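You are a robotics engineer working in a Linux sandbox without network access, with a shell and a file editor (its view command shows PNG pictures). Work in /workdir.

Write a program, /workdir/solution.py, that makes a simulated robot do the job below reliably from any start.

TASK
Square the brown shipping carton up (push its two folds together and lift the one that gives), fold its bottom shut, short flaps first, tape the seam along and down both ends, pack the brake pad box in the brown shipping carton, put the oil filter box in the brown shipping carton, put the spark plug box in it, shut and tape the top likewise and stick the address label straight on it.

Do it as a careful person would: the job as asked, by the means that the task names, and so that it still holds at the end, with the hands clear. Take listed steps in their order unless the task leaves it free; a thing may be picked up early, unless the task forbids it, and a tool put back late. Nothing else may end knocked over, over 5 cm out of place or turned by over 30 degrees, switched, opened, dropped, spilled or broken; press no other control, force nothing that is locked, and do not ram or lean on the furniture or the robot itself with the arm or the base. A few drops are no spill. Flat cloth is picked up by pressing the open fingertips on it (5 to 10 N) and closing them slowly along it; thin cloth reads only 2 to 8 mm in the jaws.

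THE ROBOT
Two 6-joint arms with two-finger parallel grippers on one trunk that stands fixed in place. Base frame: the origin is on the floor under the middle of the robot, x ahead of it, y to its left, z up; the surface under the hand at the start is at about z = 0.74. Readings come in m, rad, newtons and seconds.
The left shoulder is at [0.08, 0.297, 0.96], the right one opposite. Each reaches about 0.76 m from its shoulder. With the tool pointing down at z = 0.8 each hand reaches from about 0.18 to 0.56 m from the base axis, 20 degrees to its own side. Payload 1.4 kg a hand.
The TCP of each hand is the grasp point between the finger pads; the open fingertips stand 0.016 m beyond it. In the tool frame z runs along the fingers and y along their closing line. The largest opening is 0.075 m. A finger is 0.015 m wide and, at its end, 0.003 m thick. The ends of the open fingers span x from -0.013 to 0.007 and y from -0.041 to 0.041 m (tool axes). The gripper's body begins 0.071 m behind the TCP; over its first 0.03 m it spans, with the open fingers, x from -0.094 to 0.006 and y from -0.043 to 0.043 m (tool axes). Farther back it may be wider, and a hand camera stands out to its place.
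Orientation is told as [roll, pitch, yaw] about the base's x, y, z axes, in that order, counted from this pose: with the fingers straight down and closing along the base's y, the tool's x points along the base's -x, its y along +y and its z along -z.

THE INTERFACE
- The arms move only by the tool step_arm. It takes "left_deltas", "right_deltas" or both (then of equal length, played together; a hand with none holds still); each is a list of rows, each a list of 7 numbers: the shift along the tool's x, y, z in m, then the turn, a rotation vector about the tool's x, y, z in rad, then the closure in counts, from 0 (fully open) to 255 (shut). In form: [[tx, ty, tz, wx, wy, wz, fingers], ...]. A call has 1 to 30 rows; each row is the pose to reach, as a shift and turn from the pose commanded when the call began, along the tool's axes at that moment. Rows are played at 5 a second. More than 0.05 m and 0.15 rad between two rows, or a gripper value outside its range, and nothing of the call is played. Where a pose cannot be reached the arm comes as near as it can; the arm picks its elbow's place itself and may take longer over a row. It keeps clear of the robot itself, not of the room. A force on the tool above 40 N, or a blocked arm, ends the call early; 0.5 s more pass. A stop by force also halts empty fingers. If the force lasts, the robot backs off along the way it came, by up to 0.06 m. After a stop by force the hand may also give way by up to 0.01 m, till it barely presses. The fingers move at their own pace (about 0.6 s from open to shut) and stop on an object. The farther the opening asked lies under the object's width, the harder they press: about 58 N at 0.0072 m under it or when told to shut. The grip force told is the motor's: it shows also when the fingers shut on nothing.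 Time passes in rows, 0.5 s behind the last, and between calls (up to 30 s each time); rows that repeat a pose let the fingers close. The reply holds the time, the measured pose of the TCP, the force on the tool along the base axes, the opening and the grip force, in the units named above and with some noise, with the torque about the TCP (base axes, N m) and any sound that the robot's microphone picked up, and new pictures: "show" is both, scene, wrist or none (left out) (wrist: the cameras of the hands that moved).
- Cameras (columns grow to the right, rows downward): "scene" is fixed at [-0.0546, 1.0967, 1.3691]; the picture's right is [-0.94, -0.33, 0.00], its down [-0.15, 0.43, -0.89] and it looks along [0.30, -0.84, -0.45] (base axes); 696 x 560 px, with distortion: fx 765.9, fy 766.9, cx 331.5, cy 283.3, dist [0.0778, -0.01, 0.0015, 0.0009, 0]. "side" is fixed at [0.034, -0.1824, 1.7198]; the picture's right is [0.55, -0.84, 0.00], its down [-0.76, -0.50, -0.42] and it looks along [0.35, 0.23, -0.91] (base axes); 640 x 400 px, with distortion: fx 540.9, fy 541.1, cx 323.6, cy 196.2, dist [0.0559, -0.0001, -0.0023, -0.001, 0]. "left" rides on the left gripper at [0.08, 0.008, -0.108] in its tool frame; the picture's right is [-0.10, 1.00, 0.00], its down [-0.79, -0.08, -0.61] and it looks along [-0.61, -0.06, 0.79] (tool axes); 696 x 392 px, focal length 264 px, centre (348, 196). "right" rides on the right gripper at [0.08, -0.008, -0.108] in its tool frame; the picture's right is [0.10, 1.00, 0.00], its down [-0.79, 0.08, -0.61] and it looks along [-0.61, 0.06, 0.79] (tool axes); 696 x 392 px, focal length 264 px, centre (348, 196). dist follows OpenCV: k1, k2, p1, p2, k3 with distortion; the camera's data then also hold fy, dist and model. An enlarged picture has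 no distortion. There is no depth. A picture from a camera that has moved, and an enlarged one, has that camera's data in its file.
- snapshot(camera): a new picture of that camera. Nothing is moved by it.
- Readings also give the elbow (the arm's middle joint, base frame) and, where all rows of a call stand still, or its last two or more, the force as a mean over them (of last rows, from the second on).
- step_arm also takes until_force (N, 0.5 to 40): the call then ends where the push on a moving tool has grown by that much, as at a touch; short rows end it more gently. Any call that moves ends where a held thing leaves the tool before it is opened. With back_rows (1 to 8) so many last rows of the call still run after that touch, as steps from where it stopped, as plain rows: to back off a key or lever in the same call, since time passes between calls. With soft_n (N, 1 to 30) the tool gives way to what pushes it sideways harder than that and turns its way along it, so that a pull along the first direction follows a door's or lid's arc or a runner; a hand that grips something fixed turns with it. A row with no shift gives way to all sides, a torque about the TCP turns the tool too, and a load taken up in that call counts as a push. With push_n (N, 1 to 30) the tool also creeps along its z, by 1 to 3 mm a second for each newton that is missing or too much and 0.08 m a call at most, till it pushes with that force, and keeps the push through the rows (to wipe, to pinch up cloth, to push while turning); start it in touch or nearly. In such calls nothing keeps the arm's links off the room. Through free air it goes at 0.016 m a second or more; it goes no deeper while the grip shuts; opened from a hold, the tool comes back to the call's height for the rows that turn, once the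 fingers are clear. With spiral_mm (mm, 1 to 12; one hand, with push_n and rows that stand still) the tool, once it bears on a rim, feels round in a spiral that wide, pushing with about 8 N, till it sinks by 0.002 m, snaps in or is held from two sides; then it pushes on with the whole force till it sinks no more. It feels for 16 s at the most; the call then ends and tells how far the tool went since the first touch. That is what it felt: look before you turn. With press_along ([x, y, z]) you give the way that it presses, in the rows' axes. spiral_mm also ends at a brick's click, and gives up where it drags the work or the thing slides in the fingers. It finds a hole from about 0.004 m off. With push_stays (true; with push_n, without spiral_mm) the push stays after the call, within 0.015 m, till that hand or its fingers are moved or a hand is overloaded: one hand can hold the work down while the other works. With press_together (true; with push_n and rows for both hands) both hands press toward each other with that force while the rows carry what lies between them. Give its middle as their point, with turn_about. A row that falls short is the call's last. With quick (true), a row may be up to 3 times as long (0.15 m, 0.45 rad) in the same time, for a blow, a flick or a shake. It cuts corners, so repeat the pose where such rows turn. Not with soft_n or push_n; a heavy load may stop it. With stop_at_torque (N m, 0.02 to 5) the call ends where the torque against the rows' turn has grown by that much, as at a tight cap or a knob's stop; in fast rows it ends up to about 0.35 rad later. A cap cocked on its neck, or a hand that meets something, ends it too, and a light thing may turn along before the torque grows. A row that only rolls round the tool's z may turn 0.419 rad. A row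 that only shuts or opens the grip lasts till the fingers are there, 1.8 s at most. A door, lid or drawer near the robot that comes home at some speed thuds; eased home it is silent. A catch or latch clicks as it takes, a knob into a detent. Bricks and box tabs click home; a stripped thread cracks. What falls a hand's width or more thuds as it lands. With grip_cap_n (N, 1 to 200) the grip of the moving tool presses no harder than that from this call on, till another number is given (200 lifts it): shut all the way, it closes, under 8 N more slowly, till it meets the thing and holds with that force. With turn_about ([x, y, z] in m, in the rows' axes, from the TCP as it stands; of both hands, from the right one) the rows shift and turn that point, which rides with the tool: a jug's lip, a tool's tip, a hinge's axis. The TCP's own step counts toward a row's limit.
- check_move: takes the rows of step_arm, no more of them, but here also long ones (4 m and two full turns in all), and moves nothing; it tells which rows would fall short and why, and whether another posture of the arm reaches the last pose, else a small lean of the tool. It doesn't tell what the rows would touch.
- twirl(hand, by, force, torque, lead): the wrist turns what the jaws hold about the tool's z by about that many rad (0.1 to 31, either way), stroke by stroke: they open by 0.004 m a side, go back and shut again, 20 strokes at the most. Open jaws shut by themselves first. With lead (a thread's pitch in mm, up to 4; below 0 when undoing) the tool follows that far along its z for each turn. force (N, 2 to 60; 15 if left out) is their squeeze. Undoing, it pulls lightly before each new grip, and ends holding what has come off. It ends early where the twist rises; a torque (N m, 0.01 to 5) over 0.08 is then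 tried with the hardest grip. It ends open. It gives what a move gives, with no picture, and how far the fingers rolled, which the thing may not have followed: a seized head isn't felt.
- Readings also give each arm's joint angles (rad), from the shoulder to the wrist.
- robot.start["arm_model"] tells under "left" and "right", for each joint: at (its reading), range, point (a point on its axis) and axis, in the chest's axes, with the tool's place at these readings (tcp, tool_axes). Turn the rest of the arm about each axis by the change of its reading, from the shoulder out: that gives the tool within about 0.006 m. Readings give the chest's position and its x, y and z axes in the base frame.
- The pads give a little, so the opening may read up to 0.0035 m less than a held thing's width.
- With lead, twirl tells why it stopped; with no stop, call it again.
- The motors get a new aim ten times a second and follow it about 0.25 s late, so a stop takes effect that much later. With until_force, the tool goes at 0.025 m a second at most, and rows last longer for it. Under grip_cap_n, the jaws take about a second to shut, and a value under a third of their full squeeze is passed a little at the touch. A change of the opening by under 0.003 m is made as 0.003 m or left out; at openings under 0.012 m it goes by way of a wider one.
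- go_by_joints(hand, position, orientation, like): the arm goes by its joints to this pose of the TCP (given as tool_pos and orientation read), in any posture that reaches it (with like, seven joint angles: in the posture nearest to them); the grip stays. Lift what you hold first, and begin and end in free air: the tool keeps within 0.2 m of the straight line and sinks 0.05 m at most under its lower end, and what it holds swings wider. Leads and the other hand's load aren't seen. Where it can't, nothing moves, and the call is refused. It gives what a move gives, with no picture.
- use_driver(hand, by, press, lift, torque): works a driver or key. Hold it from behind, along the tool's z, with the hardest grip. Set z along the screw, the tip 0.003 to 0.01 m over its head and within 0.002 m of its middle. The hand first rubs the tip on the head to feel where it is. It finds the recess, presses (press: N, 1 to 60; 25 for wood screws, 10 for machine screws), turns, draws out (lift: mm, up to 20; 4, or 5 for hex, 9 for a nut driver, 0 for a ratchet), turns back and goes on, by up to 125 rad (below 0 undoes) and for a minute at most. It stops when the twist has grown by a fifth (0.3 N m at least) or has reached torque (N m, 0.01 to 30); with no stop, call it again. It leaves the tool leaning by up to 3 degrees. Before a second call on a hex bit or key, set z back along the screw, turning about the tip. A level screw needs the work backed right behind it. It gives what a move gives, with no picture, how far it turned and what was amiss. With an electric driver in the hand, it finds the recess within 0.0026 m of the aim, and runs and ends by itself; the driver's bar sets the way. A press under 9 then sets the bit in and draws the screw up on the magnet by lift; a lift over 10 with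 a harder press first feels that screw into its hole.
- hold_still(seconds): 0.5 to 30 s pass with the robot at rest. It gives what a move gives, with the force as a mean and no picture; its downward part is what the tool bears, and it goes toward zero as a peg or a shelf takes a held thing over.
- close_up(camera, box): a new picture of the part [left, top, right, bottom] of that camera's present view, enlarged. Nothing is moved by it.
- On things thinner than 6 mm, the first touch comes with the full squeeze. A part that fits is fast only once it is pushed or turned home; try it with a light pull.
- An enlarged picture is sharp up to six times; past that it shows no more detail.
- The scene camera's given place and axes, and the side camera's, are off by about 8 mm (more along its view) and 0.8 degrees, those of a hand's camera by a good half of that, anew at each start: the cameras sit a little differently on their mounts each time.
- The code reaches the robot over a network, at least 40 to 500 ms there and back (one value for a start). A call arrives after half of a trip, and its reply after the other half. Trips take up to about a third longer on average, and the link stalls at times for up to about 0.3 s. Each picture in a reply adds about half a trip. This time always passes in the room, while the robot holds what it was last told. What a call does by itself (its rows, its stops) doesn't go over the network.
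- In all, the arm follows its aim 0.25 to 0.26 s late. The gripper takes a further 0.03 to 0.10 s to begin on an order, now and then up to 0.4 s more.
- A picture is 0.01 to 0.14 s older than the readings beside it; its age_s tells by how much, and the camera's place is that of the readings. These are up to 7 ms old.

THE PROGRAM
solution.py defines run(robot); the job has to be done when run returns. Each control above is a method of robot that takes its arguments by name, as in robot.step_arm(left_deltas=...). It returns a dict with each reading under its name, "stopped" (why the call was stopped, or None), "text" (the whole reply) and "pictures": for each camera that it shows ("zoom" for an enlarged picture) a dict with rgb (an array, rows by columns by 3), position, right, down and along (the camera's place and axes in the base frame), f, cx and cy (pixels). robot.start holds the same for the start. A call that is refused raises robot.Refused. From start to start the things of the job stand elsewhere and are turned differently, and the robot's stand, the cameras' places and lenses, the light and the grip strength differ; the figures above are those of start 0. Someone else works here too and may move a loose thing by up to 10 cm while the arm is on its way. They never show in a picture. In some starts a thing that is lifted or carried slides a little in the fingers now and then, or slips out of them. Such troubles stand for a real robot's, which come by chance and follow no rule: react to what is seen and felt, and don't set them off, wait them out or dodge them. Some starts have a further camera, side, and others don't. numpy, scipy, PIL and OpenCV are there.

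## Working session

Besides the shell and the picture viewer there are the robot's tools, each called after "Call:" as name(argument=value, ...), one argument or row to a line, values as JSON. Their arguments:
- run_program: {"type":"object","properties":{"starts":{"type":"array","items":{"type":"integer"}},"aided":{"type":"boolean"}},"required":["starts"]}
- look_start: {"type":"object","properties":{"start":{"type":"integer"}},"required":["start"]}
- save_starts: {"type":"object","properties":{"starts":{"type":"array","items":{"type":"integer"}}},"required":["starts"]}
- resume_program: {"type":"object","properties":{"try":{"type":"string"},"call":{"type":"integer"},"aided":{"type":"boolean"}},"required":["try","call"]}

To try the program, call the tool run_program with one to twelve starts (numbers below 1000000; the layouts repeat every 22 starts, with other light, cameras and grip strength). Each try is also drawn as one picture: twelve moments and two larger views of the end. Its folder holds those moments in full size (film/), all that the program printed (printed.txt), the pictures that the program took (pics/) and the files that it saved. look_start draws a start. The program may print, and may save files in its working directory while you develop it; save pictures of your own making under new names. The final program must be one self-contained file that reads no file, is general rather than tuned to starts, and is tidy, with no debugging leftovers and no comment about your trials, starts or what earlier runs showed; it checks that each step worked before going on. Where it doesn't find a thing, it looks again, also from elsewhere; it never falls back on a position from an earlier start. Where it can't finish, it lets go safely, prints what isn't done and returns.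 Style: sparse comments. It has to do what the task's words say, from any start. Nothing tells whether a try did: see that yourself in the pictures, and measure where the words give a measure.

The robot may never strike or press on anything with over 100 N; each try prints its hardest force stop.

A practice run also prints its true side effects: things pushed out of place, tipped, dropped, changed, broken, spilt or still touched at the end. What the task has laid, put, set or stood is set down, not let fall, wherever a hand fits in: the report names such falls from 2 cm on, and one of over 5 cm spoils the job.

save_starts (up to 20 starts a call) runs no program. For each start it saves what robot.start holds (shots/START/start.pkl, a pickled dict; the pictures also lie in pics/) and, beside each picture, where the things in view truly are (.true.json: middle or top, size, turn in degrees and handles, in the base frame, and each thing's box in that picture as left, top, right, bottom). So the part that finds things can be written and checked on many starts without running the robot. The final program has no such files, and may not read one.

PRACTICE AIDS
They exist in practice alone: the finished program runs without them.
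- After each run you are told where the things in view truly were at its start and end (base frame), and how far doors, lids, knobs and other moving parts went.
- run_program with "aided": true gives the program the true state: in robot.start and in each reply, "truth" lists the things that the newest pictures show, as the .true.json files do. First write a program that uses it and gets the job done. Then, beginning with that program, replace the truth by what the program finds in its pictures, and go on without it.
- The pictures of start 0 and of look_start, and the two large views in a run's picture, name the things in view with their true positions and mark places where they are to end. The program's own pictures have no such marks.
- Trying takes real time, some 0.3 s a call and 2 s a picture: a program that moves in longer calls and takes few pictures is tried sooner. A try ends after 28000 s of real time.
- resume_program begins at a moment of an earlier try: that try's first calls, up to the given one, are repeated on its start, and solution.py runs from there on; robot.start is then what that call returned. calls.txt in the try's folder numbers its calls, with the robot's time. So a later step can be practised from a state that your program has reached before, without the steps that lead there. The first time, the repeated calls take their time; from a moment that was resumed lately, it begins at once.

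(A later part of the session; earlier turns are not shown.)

```bash
cd /workdir; python3 -c "
import json,os,pickle
for s in range(22):
    T={}
    cams=[]
    for c in ['scene','side','left','right']:
        p=f'shots/{s}/pics/000_{c}.true.json'
        if not os.path.exists(p): continue
        cams.append(c)
        for t in json.load(open(p))['things']: T[t['name']]=t
    d=pickle.load(open(f'shots/{s}/start.pkl','rb'))
    print('---',s,cams,'chest',d['chest position'],d['left_tool_pos'],d['right_tool_pos'],'scene',d['pictures']['scene']['position'],d['pictures']['scene']['rgb'].shape, 'side', d['pictures'].get('side',{}).get('position'))
    for n,t in T.items():
        if 'flap' in n or 'wall' in n: continue
        print('   ',n,t.get('centre',t.get('top')),t['size'],t['yaw'],t.get('foot_top_z'),t.get('handles',''))
"
python3 -c "
import importlib
for m in ['numpy','scipy','PIL','cv2','matplotlib','mujoco','sklearn','torch','numba','skimage']:
    try: print(m, importlib.import_module(m).__version__)
    except Exception as e: print(m,'no')
"; which gcc g++ cc clang
```

```text
--- 0 ['scene', 'side', 'left', 'right'] chest [0.0001, -0.0001, 0.9601] [0.2946, 0.2657, 0.9967] [0.303, -0.387, 0.9787] scene [-0.0546  1.0967  1.3691] (560, 696, 3) side [ 0.034  -0.1824  1.7198]
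    brown shipping carton [0.347, 0.117, 0.742] [0.21, 0.101, 0.004] -102.0 [0.74, 0.743] 
    brake pad box [0.38, 0.292, 0.754] [0.1, 0.052, 0.028] 161.0 [0.74, 0.768] 
    brown shipping carton inside [0.303, 0.127, 0.818] [0.198, 0.138] -102.0 None 
    oil filter box [0.512, 0.064, 0.761] [0.05, 0.05, 0.042] 162.0 [0.74, 0.782] 
    spark plug box [0.313, 0.41, 0.752] [0.088, 0.025, 0.025] -6.0 [0.74, 0.765] 
    address label [0.369, -0.284, 0.815] [0.076, 0.114, 0.0] -101.0 [0.814, 0.816] 
    label feeder [0.395, -0.289, 0.777] [0.12, 0.118, 0.075] -101.0 [0.74, 0.815] 
    red tape gun [0.435, -0.469, 0.769] [0.307, 0.125, 0.058] 1.0 [0.74, 0.798] [[0.341, -0.487, 0.769]]
--- 1 ['scene', 'side', 'left', 'right'] chest [0.0001, 0.0001, 0.96] [0.2662, 0.0637, 0.9972] [0.2979, -0.2575, 1.0108] scene [-0.0489 -0.8246  1.1073] (560, 696, 3) side [ 0.2712 -0.1069  1.7263]
    brown shipping carton [0.407, -0.108, 0.742] [0.21, 0.101, 0.004] -88.0 [0.74, 0.743] 
    brake pad box [0.44, 0.07, 0.754] [0.1, 0.052, 0.028] -83.0 [0.74, 0.768] 
    brown shipping carton inside [0.362, -0.11, 0.818] [0.198, 0.138] -88.0 None 
    oil filter box [0.578, -0.116, 0.761] [0.05, 0.05, 0.042] -14.0 [0.74, 0.782] 
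    spark plug box [0.307, 0.151, 0.752] [0.088, 0.025, 0.025] -37.0 [0.74, 0.765] 
    address label [0.513, -0.46, 0.815] [0.076, 0.114, 0.0] -88.0 [0.814, 0.816] 
--- 2 ['scene', 'side', 'left', 'right'] chest [-0.0001, -0.0002, 0.96] [0.3426, 0.1964, 0.9539] [0.2645, -0.0572, 0.9967] scene [-0.0054  1.1163  1.2466] (560, 696, 3) side [0.3402 0.0947 1.7719]
    brown shipping carton [0.502, 0.044, 0.742] [0.21, 0.101, 0.004] -92.0 [0.74, 0.743] 
    brake pad box [0.478, 0.267, 0.754] [0.1, 0.052, 0.028] 5.0 [0.74, 0.768] 
    brown shipping carton inside [0.457, 0.046, 0.818] [0.198, 0.138] -92.0 None 
    oil filter box [0.681, 0.178, 0.761] [0.05, 0.05, 0.042] -159.0 [0.74, 0.782] 
    spark plug box [0.401, 0.404, 0.752] [0.088, 0.025, 0.025] -125.0 [0.74, 0.765] 
    address label [0.585, -0.314, 0.815] [0.076, 0.114, 0.0] -92.0 [0.814, 0.816] 
--- 3 ['scene', 'side', 'left', 'right'] chest [0.0001, 0.0, 0.96] [0.2703, 0.4561, 0.9752] [0.3568, -0.1631, 0.9538] scene [-0.0802  0.7645  1.0466] (560, 696, 3) side [0.0316 0.1627 2.122 ]
    brown shipping carton [0.423, -0.062, 0.742] [0.21, 0.101, 0.004] -97.0 [0.74, 0.743] 
    brake pad box [0.496, 0.211, 0.754] [0.1, 0.052, 0.028] 80.0 [0.74, 0.768] 
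    brown shipping carton inside [0.379, -0.057, 0.818] [0.198, 0.138] -97.0 None 
    oil filter box [0.519, 0.075, 0.761] [0.05, 0.05, 0.042] 72.0 [0.74, 0.782] 
    spark plug box [0.404, 0.26, 0.752] [0.088, 0.025, 0.025] -132.0 [0.74, 0.765] 
    address label [0.475, -0.426, 0.815] [0.076, 0.114, 0.0] -97.0 [0.814, 0.816] 
    label feeder [0.5, -0.429, 0.777] [0.12, 0.118, 0.075] -97.0 [0.74, 0.815] 
    leaflet [0.753, -0.198, 0.873] [0.42, 0.193, 0.265] -97.0 [0.74, 1.005] 
--- 4 ['scene', 'side', 'left', 'right'] chest [-0.0001, -0.0, 0.9599] [0.2976, 0.2582, 1.0233] [0.269, -0.0074, 0.9545] scene [0.0112 0.8387 1.1856] (560, 696, 3) side [ 0.6621 -0.1188  1.727 ]
    brown shipping carton [0.481, 0.116, 0.742] [0.21, 0.101, 0.004] -101.0 [0.74, 0.743] 
    brake pad box [0.375, 0.45, 0.754] [0.1, 0.052, 0.028] 37.0 [0.74, 0.768] 
    brown shipping carton inside [0.437, 0.125, 0.818] [0.198, 0.138] -101.0 None 
    oil filter box [0.456, 0.333, 0.761] [0.05, 0.05, 0.042] -177.0 [0.74, 0.782] 
    spark plug box [0.308, 0.228, 0.752] [0.088, 0.025, 0.025] -133.0 [0.74, 0.765] 
    address label [0.419, -0.251, 0.815] [0.076, 0.114, 0.0] -82.0 [0.814, 0.816] 
    label feeder [0.445, -0.248, 0.777] [0.12, 0.118, 0.075] -82.0 [0.74, 0.815] 
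--- 5 ['scene', 'side', 'left', 'right'] chest [-0.0, -0.0001, 0.96] [0.3261, 0.2655, 0.9523] [0.2647, -0.0541, 1.009] scene [0.6273 0.3853 2.0442] (560, 696, 3) side [-0.0093  0.27    2.0445]
    brown shipping carton [0.378, 0.035, 0.742] [0.21, 0.101, 0.004] -83.0 [0.74, 0.743] 
    brake pad box [0.407, 0.219, 0.754] [0.1, 0.052, 0.028] 141.0 [0.74, 0.768] 
    brown shipping carton inside [0.334, 0.029, 0.818] [0.198, 0.138] -83.0 None 
    oil filter box [0.606, 0.286, 0.761] [0.05, 0.05, 0.042] 99.0 [0.74, 0.782] 
    spark plug box [0.267, 0.338, 0.752] [0.088, 0.025, 0.025] 69.0 [0.74, 0.765] 
    address label [0.509, -0.316, 0.815] [0.076, 0.114, 0.0] -98.0 [0.814, 0.816] 
    leaflet [0.653, -0.007, 0.873] [0.42, 0.193, 0.265] -87.0 [0.74, 1.005] 
    label feeder [0.534, -0.319, 0.777] [0.12, 0.118, 0.075] -98.0 [0.74, 0.815] 
--- 6 ['scene', 'side', 'left', 'right'] chest [0.0002, -0.0001, 0.9599] [0.2684, 0.4599, 0.9768] [0.3545, -0.1708, 0.9534] scene [-0.059  -0.6549  1.1085] (560, 696, 3) side [0.2924 0.2003 1.7951]
    brown shipping carton [0.489, -0.065, 0.742] [0.21, 0.101, 0.004] -60.0 [0.74, 0.743] 
    brake pad box [0.539, 0.133, 0.754] [0.1, 0.052, 0.028] -6.0 [0.74, 0.768] 
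    brown shipping carton inside [0.451, -0.088, 0.818] [0.198, 0.138] -60.0 None 
    oil filter box [0.556, 0.274, 0.761] [0.05, 0.05, 0.042] 97.0 [0.74, 0.782] 
    spark plug box [0.425, 0.194, 0.752] [0.088, 0.025, 0.025] 113.0 [0.74, 0.765] 
    address label [0.695, -0.322, 0.815] [0.076, 0.114, 0.0] -84.0 [0.814, 0.816] 
    label feeder [0.721, -0.319, 0.777] [0.12, 0.118, 0.075] -84.0 [0.74, 0.815] 
--- 7 ['scene', 'side', 'left', 'right'] chest [0.0001, 0.0001, 0.96] [0.2393, 0.4848, 1.0158] [0.3104, -0.114, 0.9541] scene [0.218  0.097  1.8322] (560, 696, 3) side [0.5957 0.6906 1.5484]
    brown shipping carton [0.399, 0.037, 0.742] [0.21, 0.101, 0.004] -96.0 [0.74, 0.743] 
    brake pad box [0.581, 0.139, 0.754] [0.1, 0.052, 0.028] 126.0 [0.74, 0.768] 
    brown shipping carton inside [0.355, 0.041, 0.818] [0.198, 0.138] -96.0 None 
    oil filter box [0.457, 0.212, 0.761] [0.05, 0.05, 0.042] 88.0 [0.74, 0.782] 
    spark plug box [0.576, 0.301, 0.752] [0.088, 0.025, 0.025] -115.0 [0.74, 0.765] 
    address label [0.486, -0.368, 0.815] [0.076, 0.114, 0.0] -84.0 [0.814, 0.816] 
    label feeder [0.512, -0.366, 0.777] [0.12, 0.118, 0.075] -84.0 [0.74, 0.815] 
--- 8 ['scene', 'side', 'left', 'right'] chest [0.0002, 0.0, 0.9599] [0.3491, 0.1829, 0.9522] [0.2664, -0.0477, 0.9531] scene [0.4856 0.8493 1.0738] (560, 696, 3) side [ 0.0606 -0.0309  1.758 ]
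    brown shipping carton [0.312, 0.014, 0.742] [0.21, 0.101, 0.004] -76.0 [0.74, 0.743] 
    brake pad box [0.491, 0.175, 0.754] [0.1, 0.052, 0.028] 17.0 [0.74, 0.768] 
    brown shipping carton inside [0.269, 0.003, 0.818] [0.198, 0.138] -76.0 None 
    oil filter box [0.344, 0.378, 0.761] [0.05, 0.05, 0.042] 48.0 [0.74, 0.782] 
    spark plug box [0.307, 0.24, 0.752] [0.088, 0.025, 0.025] -163.0 [0.74, 0.765] 
    address label [0.457, -0.355, 0.815] [0.076, 0.114, 0.0] -79.0 [0.814, 0.816] 
    label feeder [0.482, -0.35, 0.777] [0.12, 0.118, 0.075] -79.0 [0.74, 0.815] 
--- 9 ['scene', 'side', 'left', 'right'] chest [-0.0, -0.0, 0.96] [0.3543, 0.1733, 0.9531] [0.2634, -0.4599, 0.9855] scene [ 0.2457 -0.004   1.8092] (560, 696, 3) side [ 0.7174 -0.5899  1.56  ]
    brown shipping carton [0.376, -0.032, 0.742] [0.21, 0.101, 0.004] -92.0 [0.74, 0.743] 
    brake pad box [0.375, 0.159, 0.754] [0.1, 0.052, 0.028] 140.0 [0.74, 0.768] 
    brown shipping carton inside [0.332, -0.031, 0.818] [0.198, 0.138] -92.0 None 
    oil filter box [0.536, 0.102, 0.761] [0.05, 0.05, 0.042] 113.0 [0.74, 0.782] 
    spark plug box [0.498, 0.316, 0.752] [0.088, 0.025, 0.025] 149.0 [0.74, 0.765] 
    address label [0.501, -0.386, 0.815] [0.076, 0.114, 0.0] -91.0 [0.814, 0.816] 
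    red tape gun [0.447, -0.532, 0.769] [0.307, 0.125, 0.058] 1.0 [0.74, 0.798] [[0.354, -0.551, 0.769]]
    label feeder [0.527, -0.387, 0.777] [0.12, 0.118, 0.075] -91.0 [0.74, 0.815] 
--- 10 ['scene', 'side', 'left', 'right'] chest [0.0001, -0.0, 0.9599] [0.3076, 0.1231, 0.9539] [0.3463, -0.1866, 0.954] scene [-0.0847 -0.7866  1.0984] (560, 696, 3) side [ 0.47   -0.1077  1.7655]
    brake pad box [0.477, 0.188, 0.754] [0.1, 0.052, 0.028] 87.0 [0.74, 0.768] 
    brown shipping carton inside [0.434, -0.054, 0.818] [0.198, 0.138] -106.0 None 
    oil filter box [0.3, 0.135, 0.761] [0.05, 0.05, 0.042] 54.0 [0.74, 0.782] 
    spark plug box [0.392, 0.135, 0.752] [0.088, 0.025, 0.025] 65.0 [0.74, 0.765] 
    address label [0.47, -0.42, 0.815] [0.076, 0.114, 0.0] -108.0 [0.814, 0.816] 
--- 11 ['scene', 'side', 'left', 'right'] chest [-0.0001, -0.0001, 0.96] [0.275, 0.4483, 0.9526] [0.3001, -0.1405, 0.9972] scene [ 0.043  -0.7922  1.2123] (560, 696, 3) side [0.2022 0.2381 1.7883]
    brown shipping carton [0.522, -0.08, 0.742] [0.21, 0.101, 0.004] -90.0 [0.74, 0.743] 
    brake pad box [0.494, 0.118, 0.754] [0.1, 0.052, 0.028] -90.0 [0.74, 0.768] 
    brown shipping carton inside [0.478, -0.08, 0.818] [0.198, 0.138] -90.0 None 
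    oil filter box [0.705, 0.173, 0.761] [0.05, 0.05, 0.042] -176.0 [0.74, 0.782] 
    spark plug box [0.573, 0.159, 0.752] [0.088, 0.025, 0.025] -102.0 [0.74, 0.765] 
    address label [0.638, -0.426, 0.815] [0.076, 0.114, 0.0] -94.0 [0.814, 0.816] 
--- 12 ['scene', 'side', 'left', 'right'] chest [0.0, 0.0001, 0.96] [0.354, 0.1736, 0.9539] [0.2647, -0.058, 0.9949] scene [ 0.0683 -0.691   1.2224] (560, 696, 3) side [0.0516 0.2071 2.0511]
    brown shipping carton [0.43, 0.042, 0.742] [0.21, 0.101, 0.004] -68.0 [0.74, 0.743] 
    brake pad box [0.472, 0.236, 0.754] [0.1, 0.052, 0.028] 151.0 [0.74, 0.768] 
    brown shipping carton inside [0.389, 0.025, 0.818] [0.198, 0.138] -68.0 None 
    oil filter box [0.657, 0.139, 0.761] [0.05, 0.05, 0.042] 173.0 [0.74, 0.782] 
    spark plug box [0.465, 0.368, 0.752] [0.088, 0.025, 0.025] 124.0 [0.74, 0.765] 
    address label [0.567, -0.323, 0.815] [0.076, 0.114, 0.0] -106.0 [0.814, 0.816] 
--- 13 ['scene', 'side', 'left', 'right'] chest [0.0, -0.0001, 0.96] [0.3769, 0.204, 0.9541] [0.3109, -0.1171, 0.9538] scene [0.6452 0.7147 1.214 ] (560, 696, 3) side [ 0.1314 -0.6835  1.4904]
    brown shipping carton [0.36, -0.004, 0.742] [0.21, 0.101, 0.004] -79.0 [0.74, 0.743] 
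    brake pad box [0.609, 0.14, 0.754] [0.1, 0.052, 0.028] 154.0 [0.74, 0.768] 
    brown shipping carton inside [0.316, -0.013, 0.818] [0.198, 0.138] -79.0 None 
    oil filter box [0.461, 0.182, 0.761] [0.05, 0.05, 0.042] 164.0 [0.74, 0.782] 
    spark plug box [0.383, 0.281, 0.752] [0.088, 0.025, 0.025] 52.0 [0.74, 0.765] 
    address label [0.421, -0.406, 0.815] [0.076, 0.114, 0.0] -84.0 [0.814, 0.816] 
--- 14 ['scene', 'side', 'left', 'right'] chest [-0.0002, 0.0001, 0.9601] [0.354, 0.1756, 0.9532] [0.3015, -0.1363, 0.9536] scene [0.0595 0.7636 1.2188] (560, 696, 3) side [ 0.0601 -0.1165  1.7551]
    brown shipping carton [0.303, -0.039, 0.742] [0.21, 0.101, 0.004] -87.0 [0.74, 0.743] 
    brake pad box [0.304, 0.163, 0.754] [0.1, 0.052, 0.028] 123.0 [0.74, 0.768] 
    brown shipping carton inside [0.259, -0.041, 0.818] [0.198, 0.138] -87.0 None 
    oil filter box [0.45, 0.183, 0.761] [0.05, 0.05, 0.042] -128.0 [0.74, 0.782] 
    spark plug box [0.322, 0.319, 0.752] [0.088, 0.025, 0.025] -81.0 [0.74, 0.765] 
    address label [0.386, -0.36, 0.815] [0.076, 0.114, 0.0] -107.0 [0.814, 0.816] 
    label feeder [0.411, -0.368, 0.777] [0.12, 0.118, 0.075] -107.0 [0.74, 0.815] 
    leaflet [0.656, -0.208, 0.873] [0.42, 0.193, 0.265] -94.0 [0.74, 1.005] 
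--- 15 ['scene', 'side', 'left', 'right'] chest [-0.0001, 0.0002, 0.9602] [0.3049, 0.1298, 0.9541] [0.2615, -0.0642, 0.9984] scene [0.5838 0.05   1.7274] (560, 696, 3) side [-0.04    0.8874  1.5539]
    brown shipping carton [0.42, 0.007, 0.742] [0.21, 0.101, 0.004] -93.0 [0.74, 0.743] 
    brake pad box [0.613, 0.117, 0.754] [0.1, 0.052, 0.028] -101.0 [0.74, 0.768] 
    brown shipping carton inside [0.375, 0.009, 0.818] [0.198, 0.138] -93.0 None 
    oil filter box [0.398, 0.328, 0.761] [0.05, 0.05, 0.042] 10.0 [0.74, 0.782] 
    spark plug box [0.332, 0.176, 0.752] [0.088, 0.025, 0.025] -48.0 [0.74, 0.765] 
    address label [0.497, -0.352, 0.815] [0.076, 0.114, 0.0] -93.0 [0.814, 0.816] 
    label feeder [0.523, -0.354, 0.777] [0.12, 0.118, 0.075] -93.0 [0.74, 0.815] 
--- 16 ['scene', 'side', 'left', 'right'] chest [0.0001, 0.0001, 0.96] [0.305, 0.1339, 0.9533] [0.3106, -0.1159, 0.9543] scene [0.1381 0.1956 2.0367] (560, 696, 3) side [0.642  0.1068 1.7032]
    brown shipping carton [0.418, 0.034, 0.742] [0.21, 0.101, 0.004] -76.0 [0.74, 0.743] 
    brake pad box [0.39, 0.229, 0.754] [0.1, 0.052, 0.028] 144.0 [0.74, 0.768] 
    brown shipping carton inside [0.375, 0.023, 0.818] [0.198, 0.138] -76.0 None 
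    oil filter box [0.636, -0.092, 0.761] [0.05, 0.05, 0.042] 138.0 [0.74, 0.782] 
    spark plug box [0.594, 0.152, 0.752] [0.088, 0.025, 0.025] -113.0 [0.74, 0.765] 
    address label [0.505, -0.283, 0.815] [0.076, 0.114, 0.0] -91.0 [0.814, 0.816] 
    label feeder [0.531, -0.283, 0.777] [0.12, 0.118, 0.075] -91.0 [0.74, 0.815] 
--- 17 ['scene', 'side', 'left', 'right'] chest [0.0, 0.0001, 0.9601] [0.2783, 0.4387, 0.9862] [0.3038, -0.1338, 1.0086] scene [ 0.1145 -0.8058  1.1155] (560, 696, 3) side [ 0.3131 -0.0668  1.8025]
    brown shipping carton [0.447, -0.067, 0.742] [0.21, 0.101, 0.004] -75.0 [0.74, 0.743] 
    brake pad box [0.673, -0.065, 0.754] [0.1, 0.052, 0.028] 59.0 [0.74, 0.768] 
    brown shipping carton inside [0.403, -0.078, 0.818] [0.198, 0.138] -75.0 None 
    oil filter box [0.52, 0.235, 0.761] [0.05, 0.05, 0.042] 115.0 [0.74, 0.782] 
    spark plug box [0.642, 0.069, 0.752] [0.088, 0.025, 0.025] 36.0 [0.74, 0.765] 
    address label [0.58, -0.372, 0.815] [0.076, 0.114, 0.0] -78.0 [0.814, 0.816] 
--- 18 ['scene', 'side', 'left', 'right'] chest [0.0001, -0.0, 0.9601] [0.3425, 0.1966, 0.9532] [0.3181, -0.0944, 0.9539] scene [ 0.0722 -0.727   1.1313] (560, 696, 3) side [0.2582 0.2679 1.7288]
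    brown shipping carton [0.436, -0.034, 0.742] [0.21, 0.101, 0.004] -51.0 [0.74, 0.743] 
    brake pad box [0.408, 0.23, 0.754] [0.1, 0.052, 0.028] 42.0 [0.74, 0.768] 
    brown shipping carton inside [0.401, -0.062, 0.818] [0.198, 0.138] -51.0 None 
    oil filter box [0.552, 0.243, 0.761] [0.05, 0.05, 0.042] 30.0 [0.74, 0.782] 
    spark plug box [0.403, 0.377, 0.752] [0.088, 0.025, 0.025] -75.0 [0.74, 0.765] 
    address label [0.611, -0.304, 0.815] [0.076, 0.114, 0.0] -77.0 [0.814, 0.816] 
    label feeder [0.636, -0.298, 0.777] [0.12, 0.118, 0.075] -77.0 [0.74, 0.815] 
--- 19 ['scene', 'side', 'left', 'right'] chest [0.0, -0.0001, 0.9601] [0.3555, 0.4766, 0.9548] [0.3182, -0.232, 1.0011] scene [ 0.0256 -0.758   1.2731] (560, 696, 3) side [0.23   0.2399 1.7907]
    brown shipping carton [0.499, -0.122, 0.742] [0.21, 0.101, 0.004] -70.0 [0.74, 0.743] 
    brake pad box [0.48, 0.065, 0.754] [0.1, 0.052, 0.028] 175.0 [0.74, 0.768] 
    brown shipping carton inside [0.457, -0.137, 0.818] [0.198, 0.138] -70.0 None 
    oil filter box [0.694, 0.119, 0.761] [0.05, 0.05, 0.042] -124.0 [0.74, 0.782] 
    spark plug box [0.532, 0.154, 0.752] [0.088, 0.025, 0.025] 86.0 [0.74, 0.765] 
    address label [0.568, -0.441, 0.815] [0.076, 0.114, 0.0] -114.0 [0.814, 0.816] 
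--- 20 ['scene', 'side', 'left', 'right'] chest [-0.0001, 0.0, 0.96] [0.2846, 0.433, 1.0069] [0.3491, -0.1805, 0.9536] scene [-0.148  -0.6725  1.1817] (560, 696, 3) side [-0.0447  0.1318  2.0833]
    brown shipping carton [0.48, -0.097, 0.742] [0.21, 0.101, 0.004] -83.0 [0.74, 0.743] 
    brake pad box [0.482, 0.136, 0.754] [0.1, 0.052, 0.028] 116.0 [0.74, 0.768] 
    brown shipping carton inside [0.435, -0.103, 0.818] [0.198, 0.138] -83.0 None 
    oil filter box [0.631, 0.068, 0.761] [0.05, 0.05, 0.042] 145.0 [0.74, 0.782] 
    spark plug box [0.365, 0.106, 0.752] [0.088, 0.025, 0.025] 106.0 [0.74, 0.765] 
    address label [0.56, -0.412, 0.815] [0.076, 0.114, 0.0] -81.0 [0.814, 0.816] 
--- 21 ['scene', 'side', 'left', 'right'] chest [-0.0001, 0.0001, 0.96] [0.3428, 0.1964, 0.9535] [0.267, -0.0477, 0.9825] scene [0.0648 0.0156 1.7409] (560, 696, 3) side [0.6627 0.1288 2.075 ]
    brown shipping carton [0.347, 0.015, 0.742] [0.21, 0.101, 0.004] -87.0 [0.74, 0.743] 
    brake pad box [0.355, 0.221, 0.754] [0.1, 0.052, 0.028] 178.0 [0.74, 0.768] 
    brown shipping carton inside [0.303, 0.013, 0.818] [0.198, 0.138] -87.0 None 
    oil filter box [0.392, 0.363, 0.761] [0.05, 0.05, 0.042] -8.0 [0.74, 0.782] 
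    spark plug box [0.237, 0.334, 0.752] [0.088, 0.025, 0.025] 96.0 [0.74, 0.765] 
    address label [0.463, -0.334, 0.815] [0.076, 0.114, 0.0] -87.0 [0.814, 0.816] 
    label feeder [0.489, -0.332, 0.777] [0.12, 0.118, 0.075] -87.0 [0.74, 0.815] 
    leaflet [0.696, -0.06, 0.873] [0.42, 0.193, 0.265] -87.0 [0.74, 1.005] 
numpy 2.3.5
scipy 1.16.1
PIL 12.3.0
cv2 4.12.0
matplotlib no
mujoco 3.10.0
sklearn no
torch no
numba no
skimage nowhich: no gcc in (/usr/local/sbin:/usr/local/bin:/usr/sbin:/usr/bin:/sbin:/bin)
which: no g++ in (/usr/local/sbin:/usr/local/bin:/usr/sbin:/usr/bin:/sbin:/bin)
which: no cc in (/usr/local/sbin:/usr/local/bin:/usr/sbin:/usr/bin:/sbin:/bin)
which: no clang in (/usr/local/sbin:/usr/local/bin:/usr/sbin:/usr/bin:/sbin:/bin)
```

```bash
cd /workdir; mkdir -p dev tmp; cat > dev/mont.py <<'E'
import sys
from PIL import Image, ImageDraw
def mont(files,out,cols=3,w=660,labels=None):
    ims=[Image.open(f).convert('RGB') if isinstance(f,str) else Image.fromarray(f) for f in files]
    ims=[i.resize((w,int(i.height*w/i.width)),Image.LANCZOS) for i in ims]
    h=max(i.height for i in ims)
    rows=(len(ims)+cols-1)//cols
    M=Image.new('RGB',(cols*w,rows*h))
    d=ImageDraw.Draw(M)
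    for k,i in enumerate(ims):
        M.paste(i,((k%cols)*w,(k//cols)*h))
        l=labels[k] if labels else (files[k][-40:] if isinstance(files[k],str) else str(k))
        d.rectangle([(k%cols)*w,(k//cols)*h,(k%cols)*w+6*len(l)+4,(k//cols)*h+12],fill=(0,0,0))
        d.text(((k%cols)*w+2,(k//cols)*h),l,fill=(255,255,0))
    M.save(out)
if __name__=='__main__':
    mont(sys.argv[4:],sys.argv[1],int(sys.argv[2]),int(sys.argv[3]))
E
python3 dev/mont.py tmp/a.png 4 480 $(for s in 0 1 2 3 4 5 6 7 8 9 10 11; do echo shots/$s/pics/000_scene.png; done)
python3 dev/mont.py tmp/b.png 4 480 $(for s in 0 1 2 3 4 5 6 7 8 9 10 11 12 13 14 15; do echo shots/$s/pics/000_side.png; done)
```

```text
(no output)
```

View /workdir/tmp/a.png

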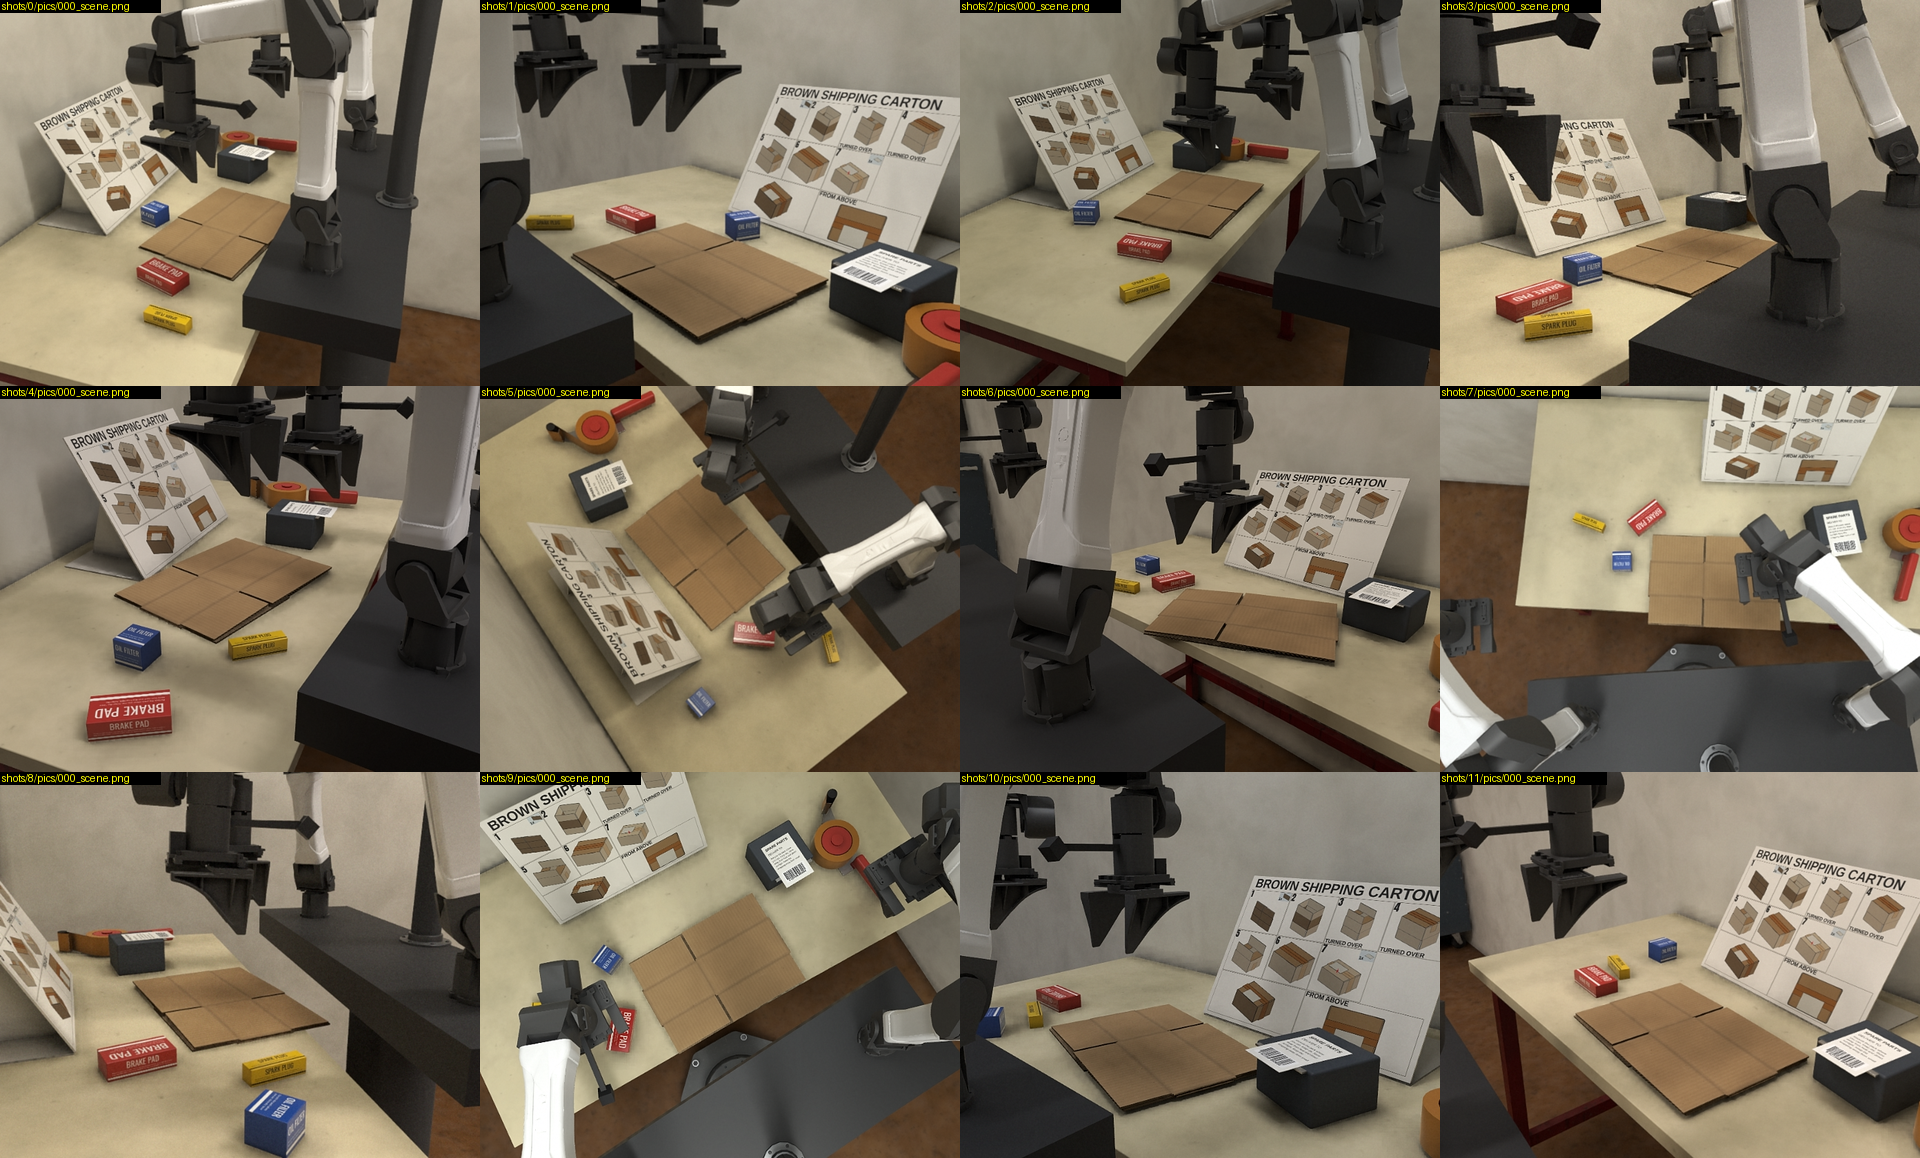

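View /workdir/tmp/b.png

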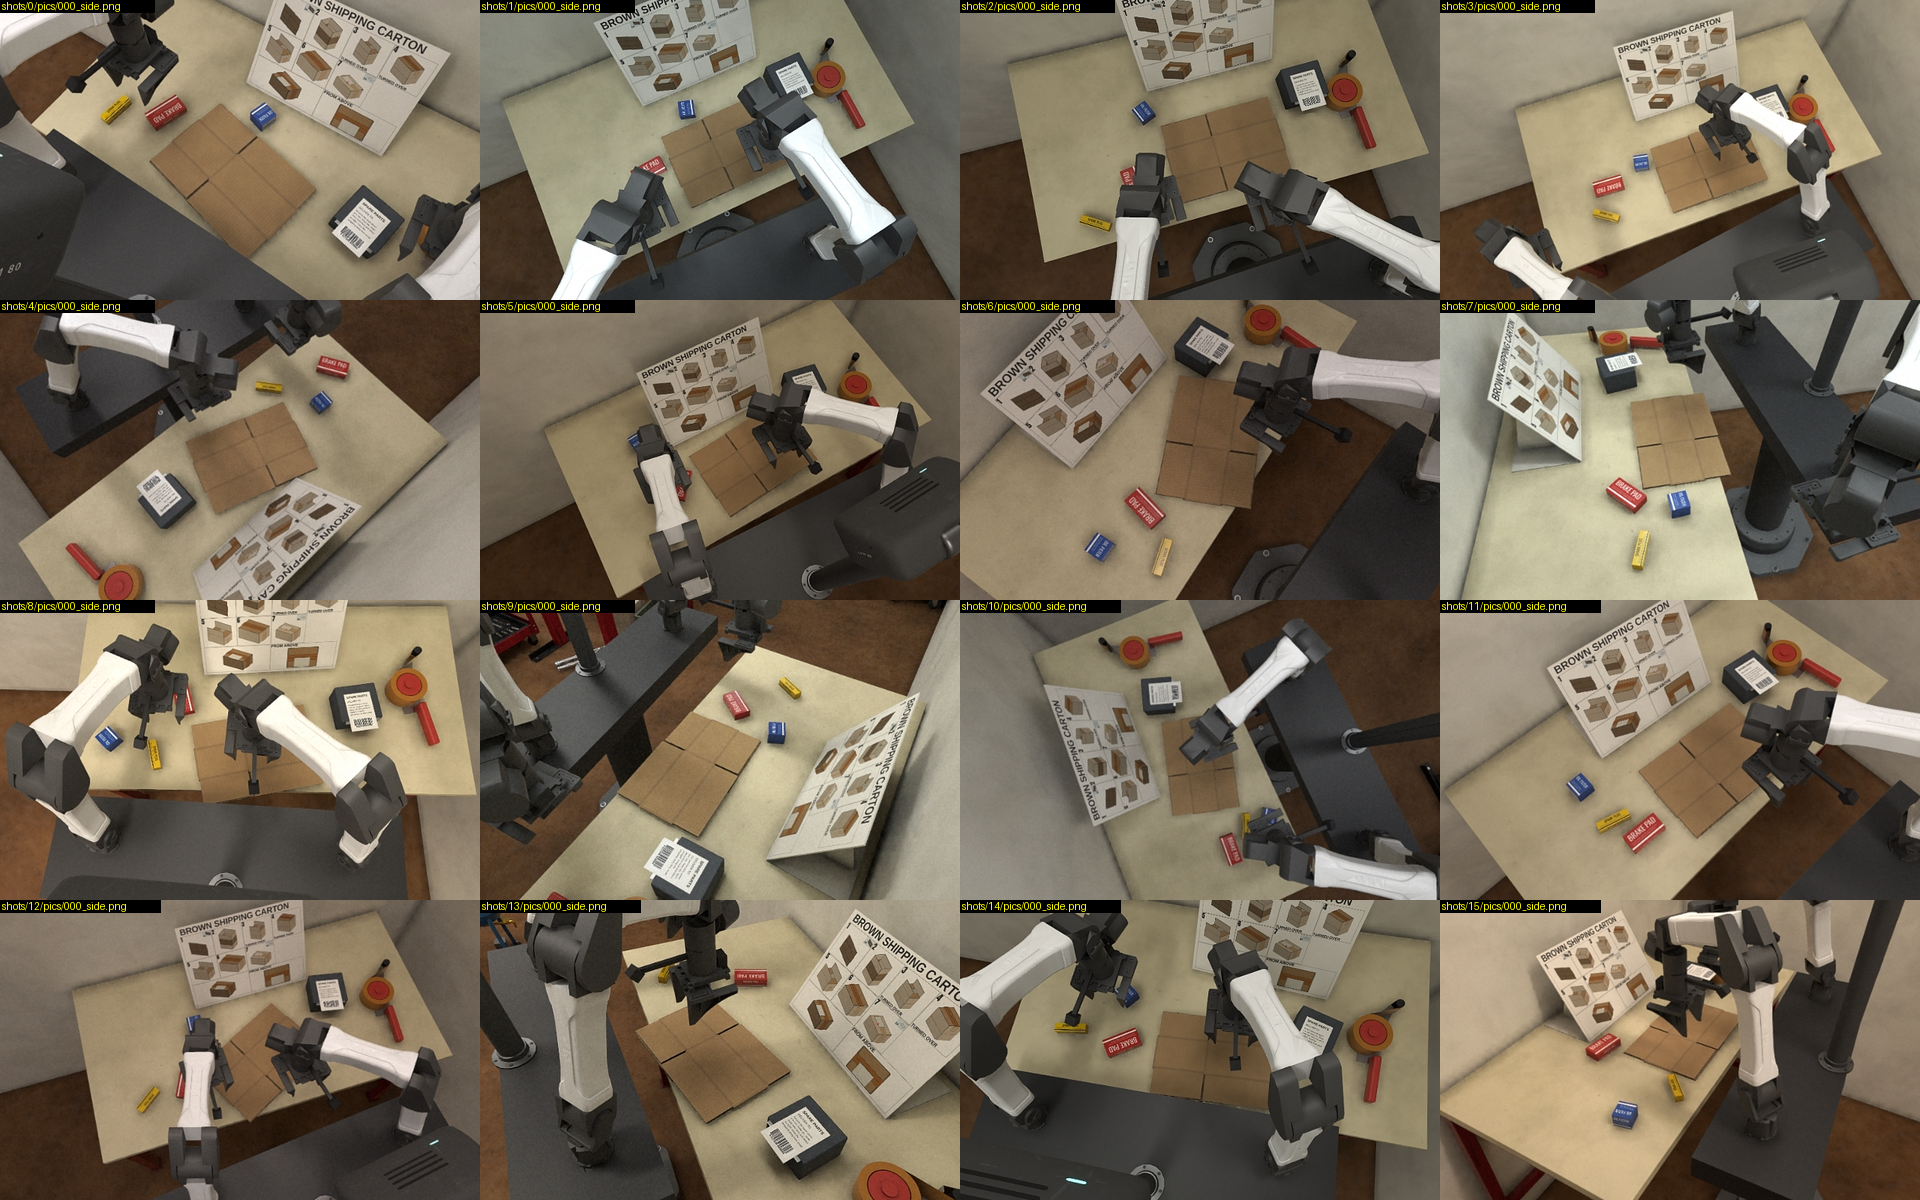

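```bash
cd /workdir; cat > solution.py <<'E'
import numpy as np, time
from PIL import Image
def run(robot):
    print(robot.start.keys())
    print([m for m in dir(robot) if not m.startswith('_')])
    for t in robot.start.get('truth',[]): print(t)
    boxes=[('scene',[370,110,696,400]),('scene',[400,140,550,260]),('scene',[540,140,696,260]),('scene',[380,200,540,330]),('scene',[480,200,640,330]),('scene',[380,260,640,400]),('scene',[120,300,520,510]),('scene',[490,330,696,500]),('side',[410,30,540,180])]
    for i,(c,b) in enumerate(boxes):
        t=time.time()
        r=robot.close_up(camera=c,box=b)
        print(r['text'], {k:(v if k!='rgb' else v.shape) for k,v in r['pictures']['zoom'].items()}, time.time()-t)
E
```

```text
(no output)
```

Call:
run_program(
  starts=[1],
  aided=true,
)

```text
start 1: the program ran to its end; ended at 2 s after 9 calls; force stops 0; side effects: none; picture: runs/003_start1/film.png
truly, at the start (base frame, m): brown shipping carton middle [0.407, -0.108, 0.742], turned -88.0 degrees; brake pad box middle [0.44, 0.07, 0.754], turned -83.0 degrees; brown shipping carton inside top [0.362, -0.11, 0.818], turned -88.0 degrees; oil filter box middle [0.578, -0.116, 0.761], turned -14.0 degrees; spark plug box middle [0.307, 0.151, 0.752], turned -37.0 degrees; address label middle [0.513, -0.46, 0.815], turned -88.0 degrees; brown shipping carton back bottom flap middle [0.323, -0.261, 0.751], turned to 0.0 degrees (shut 90.0, open 0.0); brown shipping carton right bottom flap middle [0.328, -0.291, 0.744], turned to -0.0 degrees (shut 90.0, open 0.0); brown shipping carton back wall middle [0.412, -0.258, 0.751], turned to 178.0 degrees (shut 90.0, open 0.0); brown shipping carton left bottom flap middle [0.321,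 -0.081, 0.748], turned to 0.0 degrees (shut 90.0, open 0.0); brown shipping carton right wall middle [0.413, -0.289, 0.744], turned to 2.0 degrees (shut 90.0, open 0.0); brown shipping carton front bottom flap middle [0.318, -0.111, 0.742], turned to 0.0 degrees (shut 90.0, open 0.0); brown shipping carton left wall middle [0.406, -0.078, 0.748], turned to 2.0 degrees (shut 90.0, open 0.0); brown shipping carton back top flap middle [0.501, -0.255, 0.751], turned to 0.0 degrees (shut 90.0, open 0.0); brown shipping carton right top flap middle [0.498, -0.286, 0.744], turned to -0.0 degrees (shut 90.0, open 0.0); brown shipping carton left top flap middle [0.491, -0.076, 0.748], turned to 0.0 degrees (shut 90.0, open 0.0)
truly, at the end (base frame, m): brown shipping carton middle [0.407, -0.108, 0.742], turned -88.0 degrees; brake pad box middle [0.44, 0.07, 0.754], turned -83.0 degrees; brown shipping carton inside top [0.362, -0.11, 0.818], turned -88.0 degrees; oil filter box middle [0.578, -0.116, 0.761], turned -14.0 degrees; spark plug box middle [0.307, 0.151, 0.752], turned -37.0 degrees; address label middle [0.513, -0.46, 0.815], turned -88.0 degrees; brown shipping carton back bottom flap middle [0.323, -0.261, 0.751], turned to 0.0 degrees (shut 90.0, open 0.0); brown shipping carton right bottom flap middle [0.328, -0.291, 0.744], turned to -0.0 degrees (shut 90.0, open 0.0); brown shipping carton back wall middle [0.412, -0.258, 0.751], turned to 178.0 degrees (shut 90.0, open 0.0); brown shipping carton left bottom flap middle [0.321, -0.081, 0.748], turned to 0.0 degrees (shut 90.0, open 0.0); brown shipping carton right wall middle [0.413, -0.289, 0.744], turned to 2.0 degrees (shut 90.0, open 0.0); brown shipping carton front bottom flap middle [0.318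, -0.111, 0.742], turned to 0.0 degrees (shut 90.0, open 0.0); brown shipping carton left wall middle [0.406, -0.078, 0.748], turned to 2.0 degrees (shut 90.0, open 0.0); brown shipping carton back top flap middle [0.501, -0.255, 0.751], turned to 0.0 degrees (shut 90.0, open 0.0); brown shipping carton right top flap middle [0.498, -0.286, 0.744], turned to -0.0 degrees (shut 90.0, open 0.0); brown shipping carton left top flap middle [0.491, -0.076, 0.748], turned to 0.0 degrees (shut 90.0, open 0.0)
truly, parts that move: brown shipping carton back bottom flap turns from 90 (shut) to 0 (open) degrees: 0 at the start, 0 to 0 on the way, 0 at the end; brown shipping carton right bottom flap turns from 90 (shut) to 0 (open) degrees: -0 at the start, -0 to -0 on the way, -0 at the end; brown shipping carton back wall turns from 90 (shut) to 0 (open) degrees: 178 at the start, 178 to 178 on the way, 178 at the end; brown shipping carton left bottom flap turns from 90 (shut) to 0 (open) degrees: 0 at the start, 0 to 0 on the way, 0 at the end; brown shipping carton right wall turns from 90 (shut) to 0 (open) degrees: 2 at the start, 2 to 2 on the way, 2 at the end; brown shipping carton front bottom flap turns from 90 (shut) to 0 (open) degrees: 0 at the start, 0 to 0 on the way, 0 at the end; brown shipping carton left wall turns from 90 (shut) to 0 (open) degrees: 2 at the start, 2 to 2 on the way, 2 at the end; brown shipping carton back top flap turns from 90 (shut) to 0 (open) degrees: 0 at the start, 0 to 0 on the way, 0 at the end
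array([ 0.7966, -0.6045,  0.    ]), 'down': array([-0.172 , -0.2266, -0.9587]), 'along': array([ 0.5795,  0.7637, -0.2845]), 'f': 3583.8, 'cx': -319.6, 'cy': 669.2, 'age_s': 0.013, 'rgb': (562, 696, 3)} 0.8684656620025635
4.60 times; it has an f, cx and cy of its own {'position': array([-0.0489, -0.8246,  1.1073]), 'right': array([ 0.7966, -0.6045,  0.    ]), 'down': array([-0.172 , -0.2266, -0.9587]), 'along': array([ 0.5795,  0.7637, -0.2845]), 'f': 3521.3, 'cx': -950.6, 'cy': 660.7, 'age_s': 0.017, 'rgb': (562, 696, 3)} 0.7710955142974854
4.33 times; it has an f, cx and cy of its own {'position': array([-0.0489, -0.8246,  1.1073]), 'right': array([ 0.7966, -0.6045,  0.    ]), 'down': array([-0.172 , -0.2266, -0.9587]), 'along': array([ 0.5795,  0.7637, -0.2845]), 'f': 3317.7, 'cx': -205.6, 'cy': 359.9, 'age_s': 0.044, 'rgb': (562, 696, 3)} 0.7983682155609131
4.34 times; it has an f, cx and cy of its own {'position': array([-0.0489, -0.8246,  1.1073]), 'right': array([ 0.7966, -0.6045,  0.    ]), 'down': array([-0.172 , -0.2266, -0.9587]), 'along': array([ 0.5795,  0.7637, -0.2845]), 'f': 3326.1, 'cx': -634.5, 'cy': 360.1, 'age_s': 0.015, 'rgb': (562, 696, 3)} 0.7847325801849365
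2.72 times; it has an f, cx and cy of its own {'position': array([-0.0489, -0.8246,  1.1073]), 'right': array([ 0.7966, -0.6045,  0.    ]), 'down': array([-0.172 , -0.2266, -0.9587]), 'along': array([ 0.5795,  0.7637, -0.2845]), 'f': 2081.1, 'cx': -131.5, 'cy': 154.5, 'age_s': 0.042, 'rgb': (562, 696, 3)} 0.829425573348999
1.75 times; it has an f, cx and cy of its own {'position': array([-0.0489, -0.8246,  1.1073]), 'right': array([ 0.7966, -0.6045,  0.    ]), 'down': array([-0.172 , -0.2266, -0.9587]), 'along': array([ 0.5795,  0.7637, -0.2845]), 'f': 1339.7, 'cx': 368.0, 'cy': 70.0, 'age_s': 0.013, 'rgb': (562, 696, 3)} 0.8311879634857178
3.33 times; it has an f, cx and cy of its own {'position': array([-0.0489, -0.8246,  1.1073]), 'right': array([ 0.7966, -0.6045,  0.    ]), 'down': array([-0.172 , -0.2266, -0.9587]), 'along': array([ 0.5795,  0.7637, -0.2845]), 'f': 2553.9, 'cx': -501.5, 'cy': -152.0, 'age_s': 0.04, 'rgb': (562, 696, 3)} 0.9429244995117188
2.68 times; it has an f, cx and cy of its own {'position': array([ 0.2712, -0.1069,  1.7263]), 'right': array([-0.3975, -0.9176,  0.    ]), 'down': array([-0.9051,  0.3921, -0.1647]), 'along': array([ 0.1511, -0.0655, -0.9863]), 'f': 1098.6, 'cx': -80.3, 'cy': 438.7, 'age_s': 0.022, 'rgb': (397, 640, 3)} 0.7270362377166748
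```

```bash
cd /workdir; ls -R runs/003_start1; head -c 2500 runs/003_start1/printed.txt; cat runs/003_start1/calls.txt; python3 dev/mont.py tmp/a.png 3 660 runs/003_start1/pics/*zoom*.png
```

```text
runs/003_start1:
calls.txt
film
film.png
pics
printed.txt
solution.py

runs/003_start1/film:
00_0s.png
01_0s.png
02_0s.png
03_0s.png
04_0s.png
05_0s.png
06_2s.png
07_2s.png
08_2s.png
09_2s.png
10_2s.png
11_2s.png

runs/003_start1/pics:
000_left.json
000_left.png
000_right.json
000_right.png
000_scene.json
000_scene.png
000_side.json
000_side.png
001_zoom.json
001_zoom.png
002_zoom.json
002_zoom.png
003_zoom.json
003_zoom.png
004_zoom.json
004_zoom.png
005_zoom.json
005_zoom.png
006_zoom.json
006_zoom.png
007_zoom.json
007_zoom.png
008_zoom.json
008_zoom.png
009_zoom.json
009_zoom.png
dict_keys(['stopped', 'text', 'clock', 'left_tool_pos', 'left_orientation', 'left_wrist_force', 'left_wrist_torque', 'left_grip_width', 'left_gripper_force', 'left_joint angles', 'left_elbow', 'right_tool_pos', 'right_orientation', 'right_wrist_force', 'right_wrist_torque', 'right_grip_width', 'right_gripper_force', 'right_joint angles', 'right_elbow', 'chest position', 'chest axes', 'truth', 'pictures', 'arm_model'])
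['Refused', 'start']
{'name': 'brown shipping carton', 'centre': [0.407, -0.108, 0.742], 'size': [0.21, 0.101, 0.004], 'yaw': -88.0, 'tilt': 0, 'foot_top_z': [0.74, 0.743]}
{'name': 'brake pad box', 'centre': [0.44, 0.07, 0.754], 'size': [0.1, 0.052, 0.028], 'yaw': -83.0, 'tilt': 0, 'foot_top_z': [0.74, 0.768]}
{'name': 'brown shipping carton inside', 'top': [0.362, -0.11, 0.818], 'size': [0.198, 0.138], 'yaw': -88.0}
{'name': 'oil filter box', 'centre': [0.578, -0.116, 0.761], 'size': [0.05, 0.05, 0.042], 'yaw': -14.0, 'tilt': 0, 'foot_top_z': [0.74, 0.782]}
{'name': 'spark plug box', 'centre': [0.307, 0.151, 0.752], 'size': [0.088, 0.025, 0.025], 'yaw': -37.0, 'tilt': 0, 'foot_top_z': [0.74, 0.765]}
{'name': 'address label', 'centre': [0.513, -0.46, 0.815], 'size': [0.076, 0.114, 0.0], 'yaw': -88.0, 'tilt': 0, 'foot_top_z': [0.814, 0.816]}
{'name': 'brown shipping carton back bottom flap', 'centre': [0.323, -0.261, 0.751], 'handles': [[0.294, -0.296, 0.751]], 'moves': 'turns', 'axis': [0.03, -1.0, 0.0], 'pivot': [0.361, -0.26, 0.751], 'now': 0.0, 'shut_open': [90.0, 0.0]}
{'name': 'brown shipping carton right bottom flap', 'centre': [0.328, -0.291, 0.744], 'handles': [[0.297, -0.268, 0.744]], 'moves': 'turns', 'axis': [-0.03, 1.0, -0.03], 'pivot': [0.366, -0.29, 0.744], 'now': -0.0, 'shut_open': [90.0, 0.0]}
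{'name': 'brown shipping carton back wall', 'centre': [0.412, -0.258, 0.751], 'moves': 'turns', 'axis': [-1.0, -0.03, 0.0], 'pivot': [0.415, -0.363, 0.749], 'now': 178.0, 'shut_open': [90.0, 0.0]}
{'name': 'brown shipping carton left bottom flap', 'centre': [0.321, -0.081, 0.748], 'handles': [[0.292, -0.106, 0.749]], 'moves': 'turns', 'axis': [0.03, -1.0, 0.03], 'pivot': [0.359, -0.08, 0.748], 'now': 0.0, 'shut_open': [90.0, 0.0]}
{'name': 'brown shipping carton right wall', 'centre': [0.413, -0.289, 0.744], 'moves': 'turns', 'axis': [-1.0, -0.03, 0.0], 'pivot': [0.41, -0.213, 0.743], 'now': 2.0, 'shut_open': [90.0, 0.0]}
{'name': 'brown shipping carton front bottom flap', 'centre': [0.318, -0.111, 0.742], 'handles': [[0.287, -0.078, 0.1 0.1 s close_up
2 0.4 s close_up
3 0.7 s close_up
4 0.9 s close_up
5 1.2 s close_up
6 1.4 s close_up
7 1.7 s close_up
8 2.0 s close_up
9 2.2 s close_up
```

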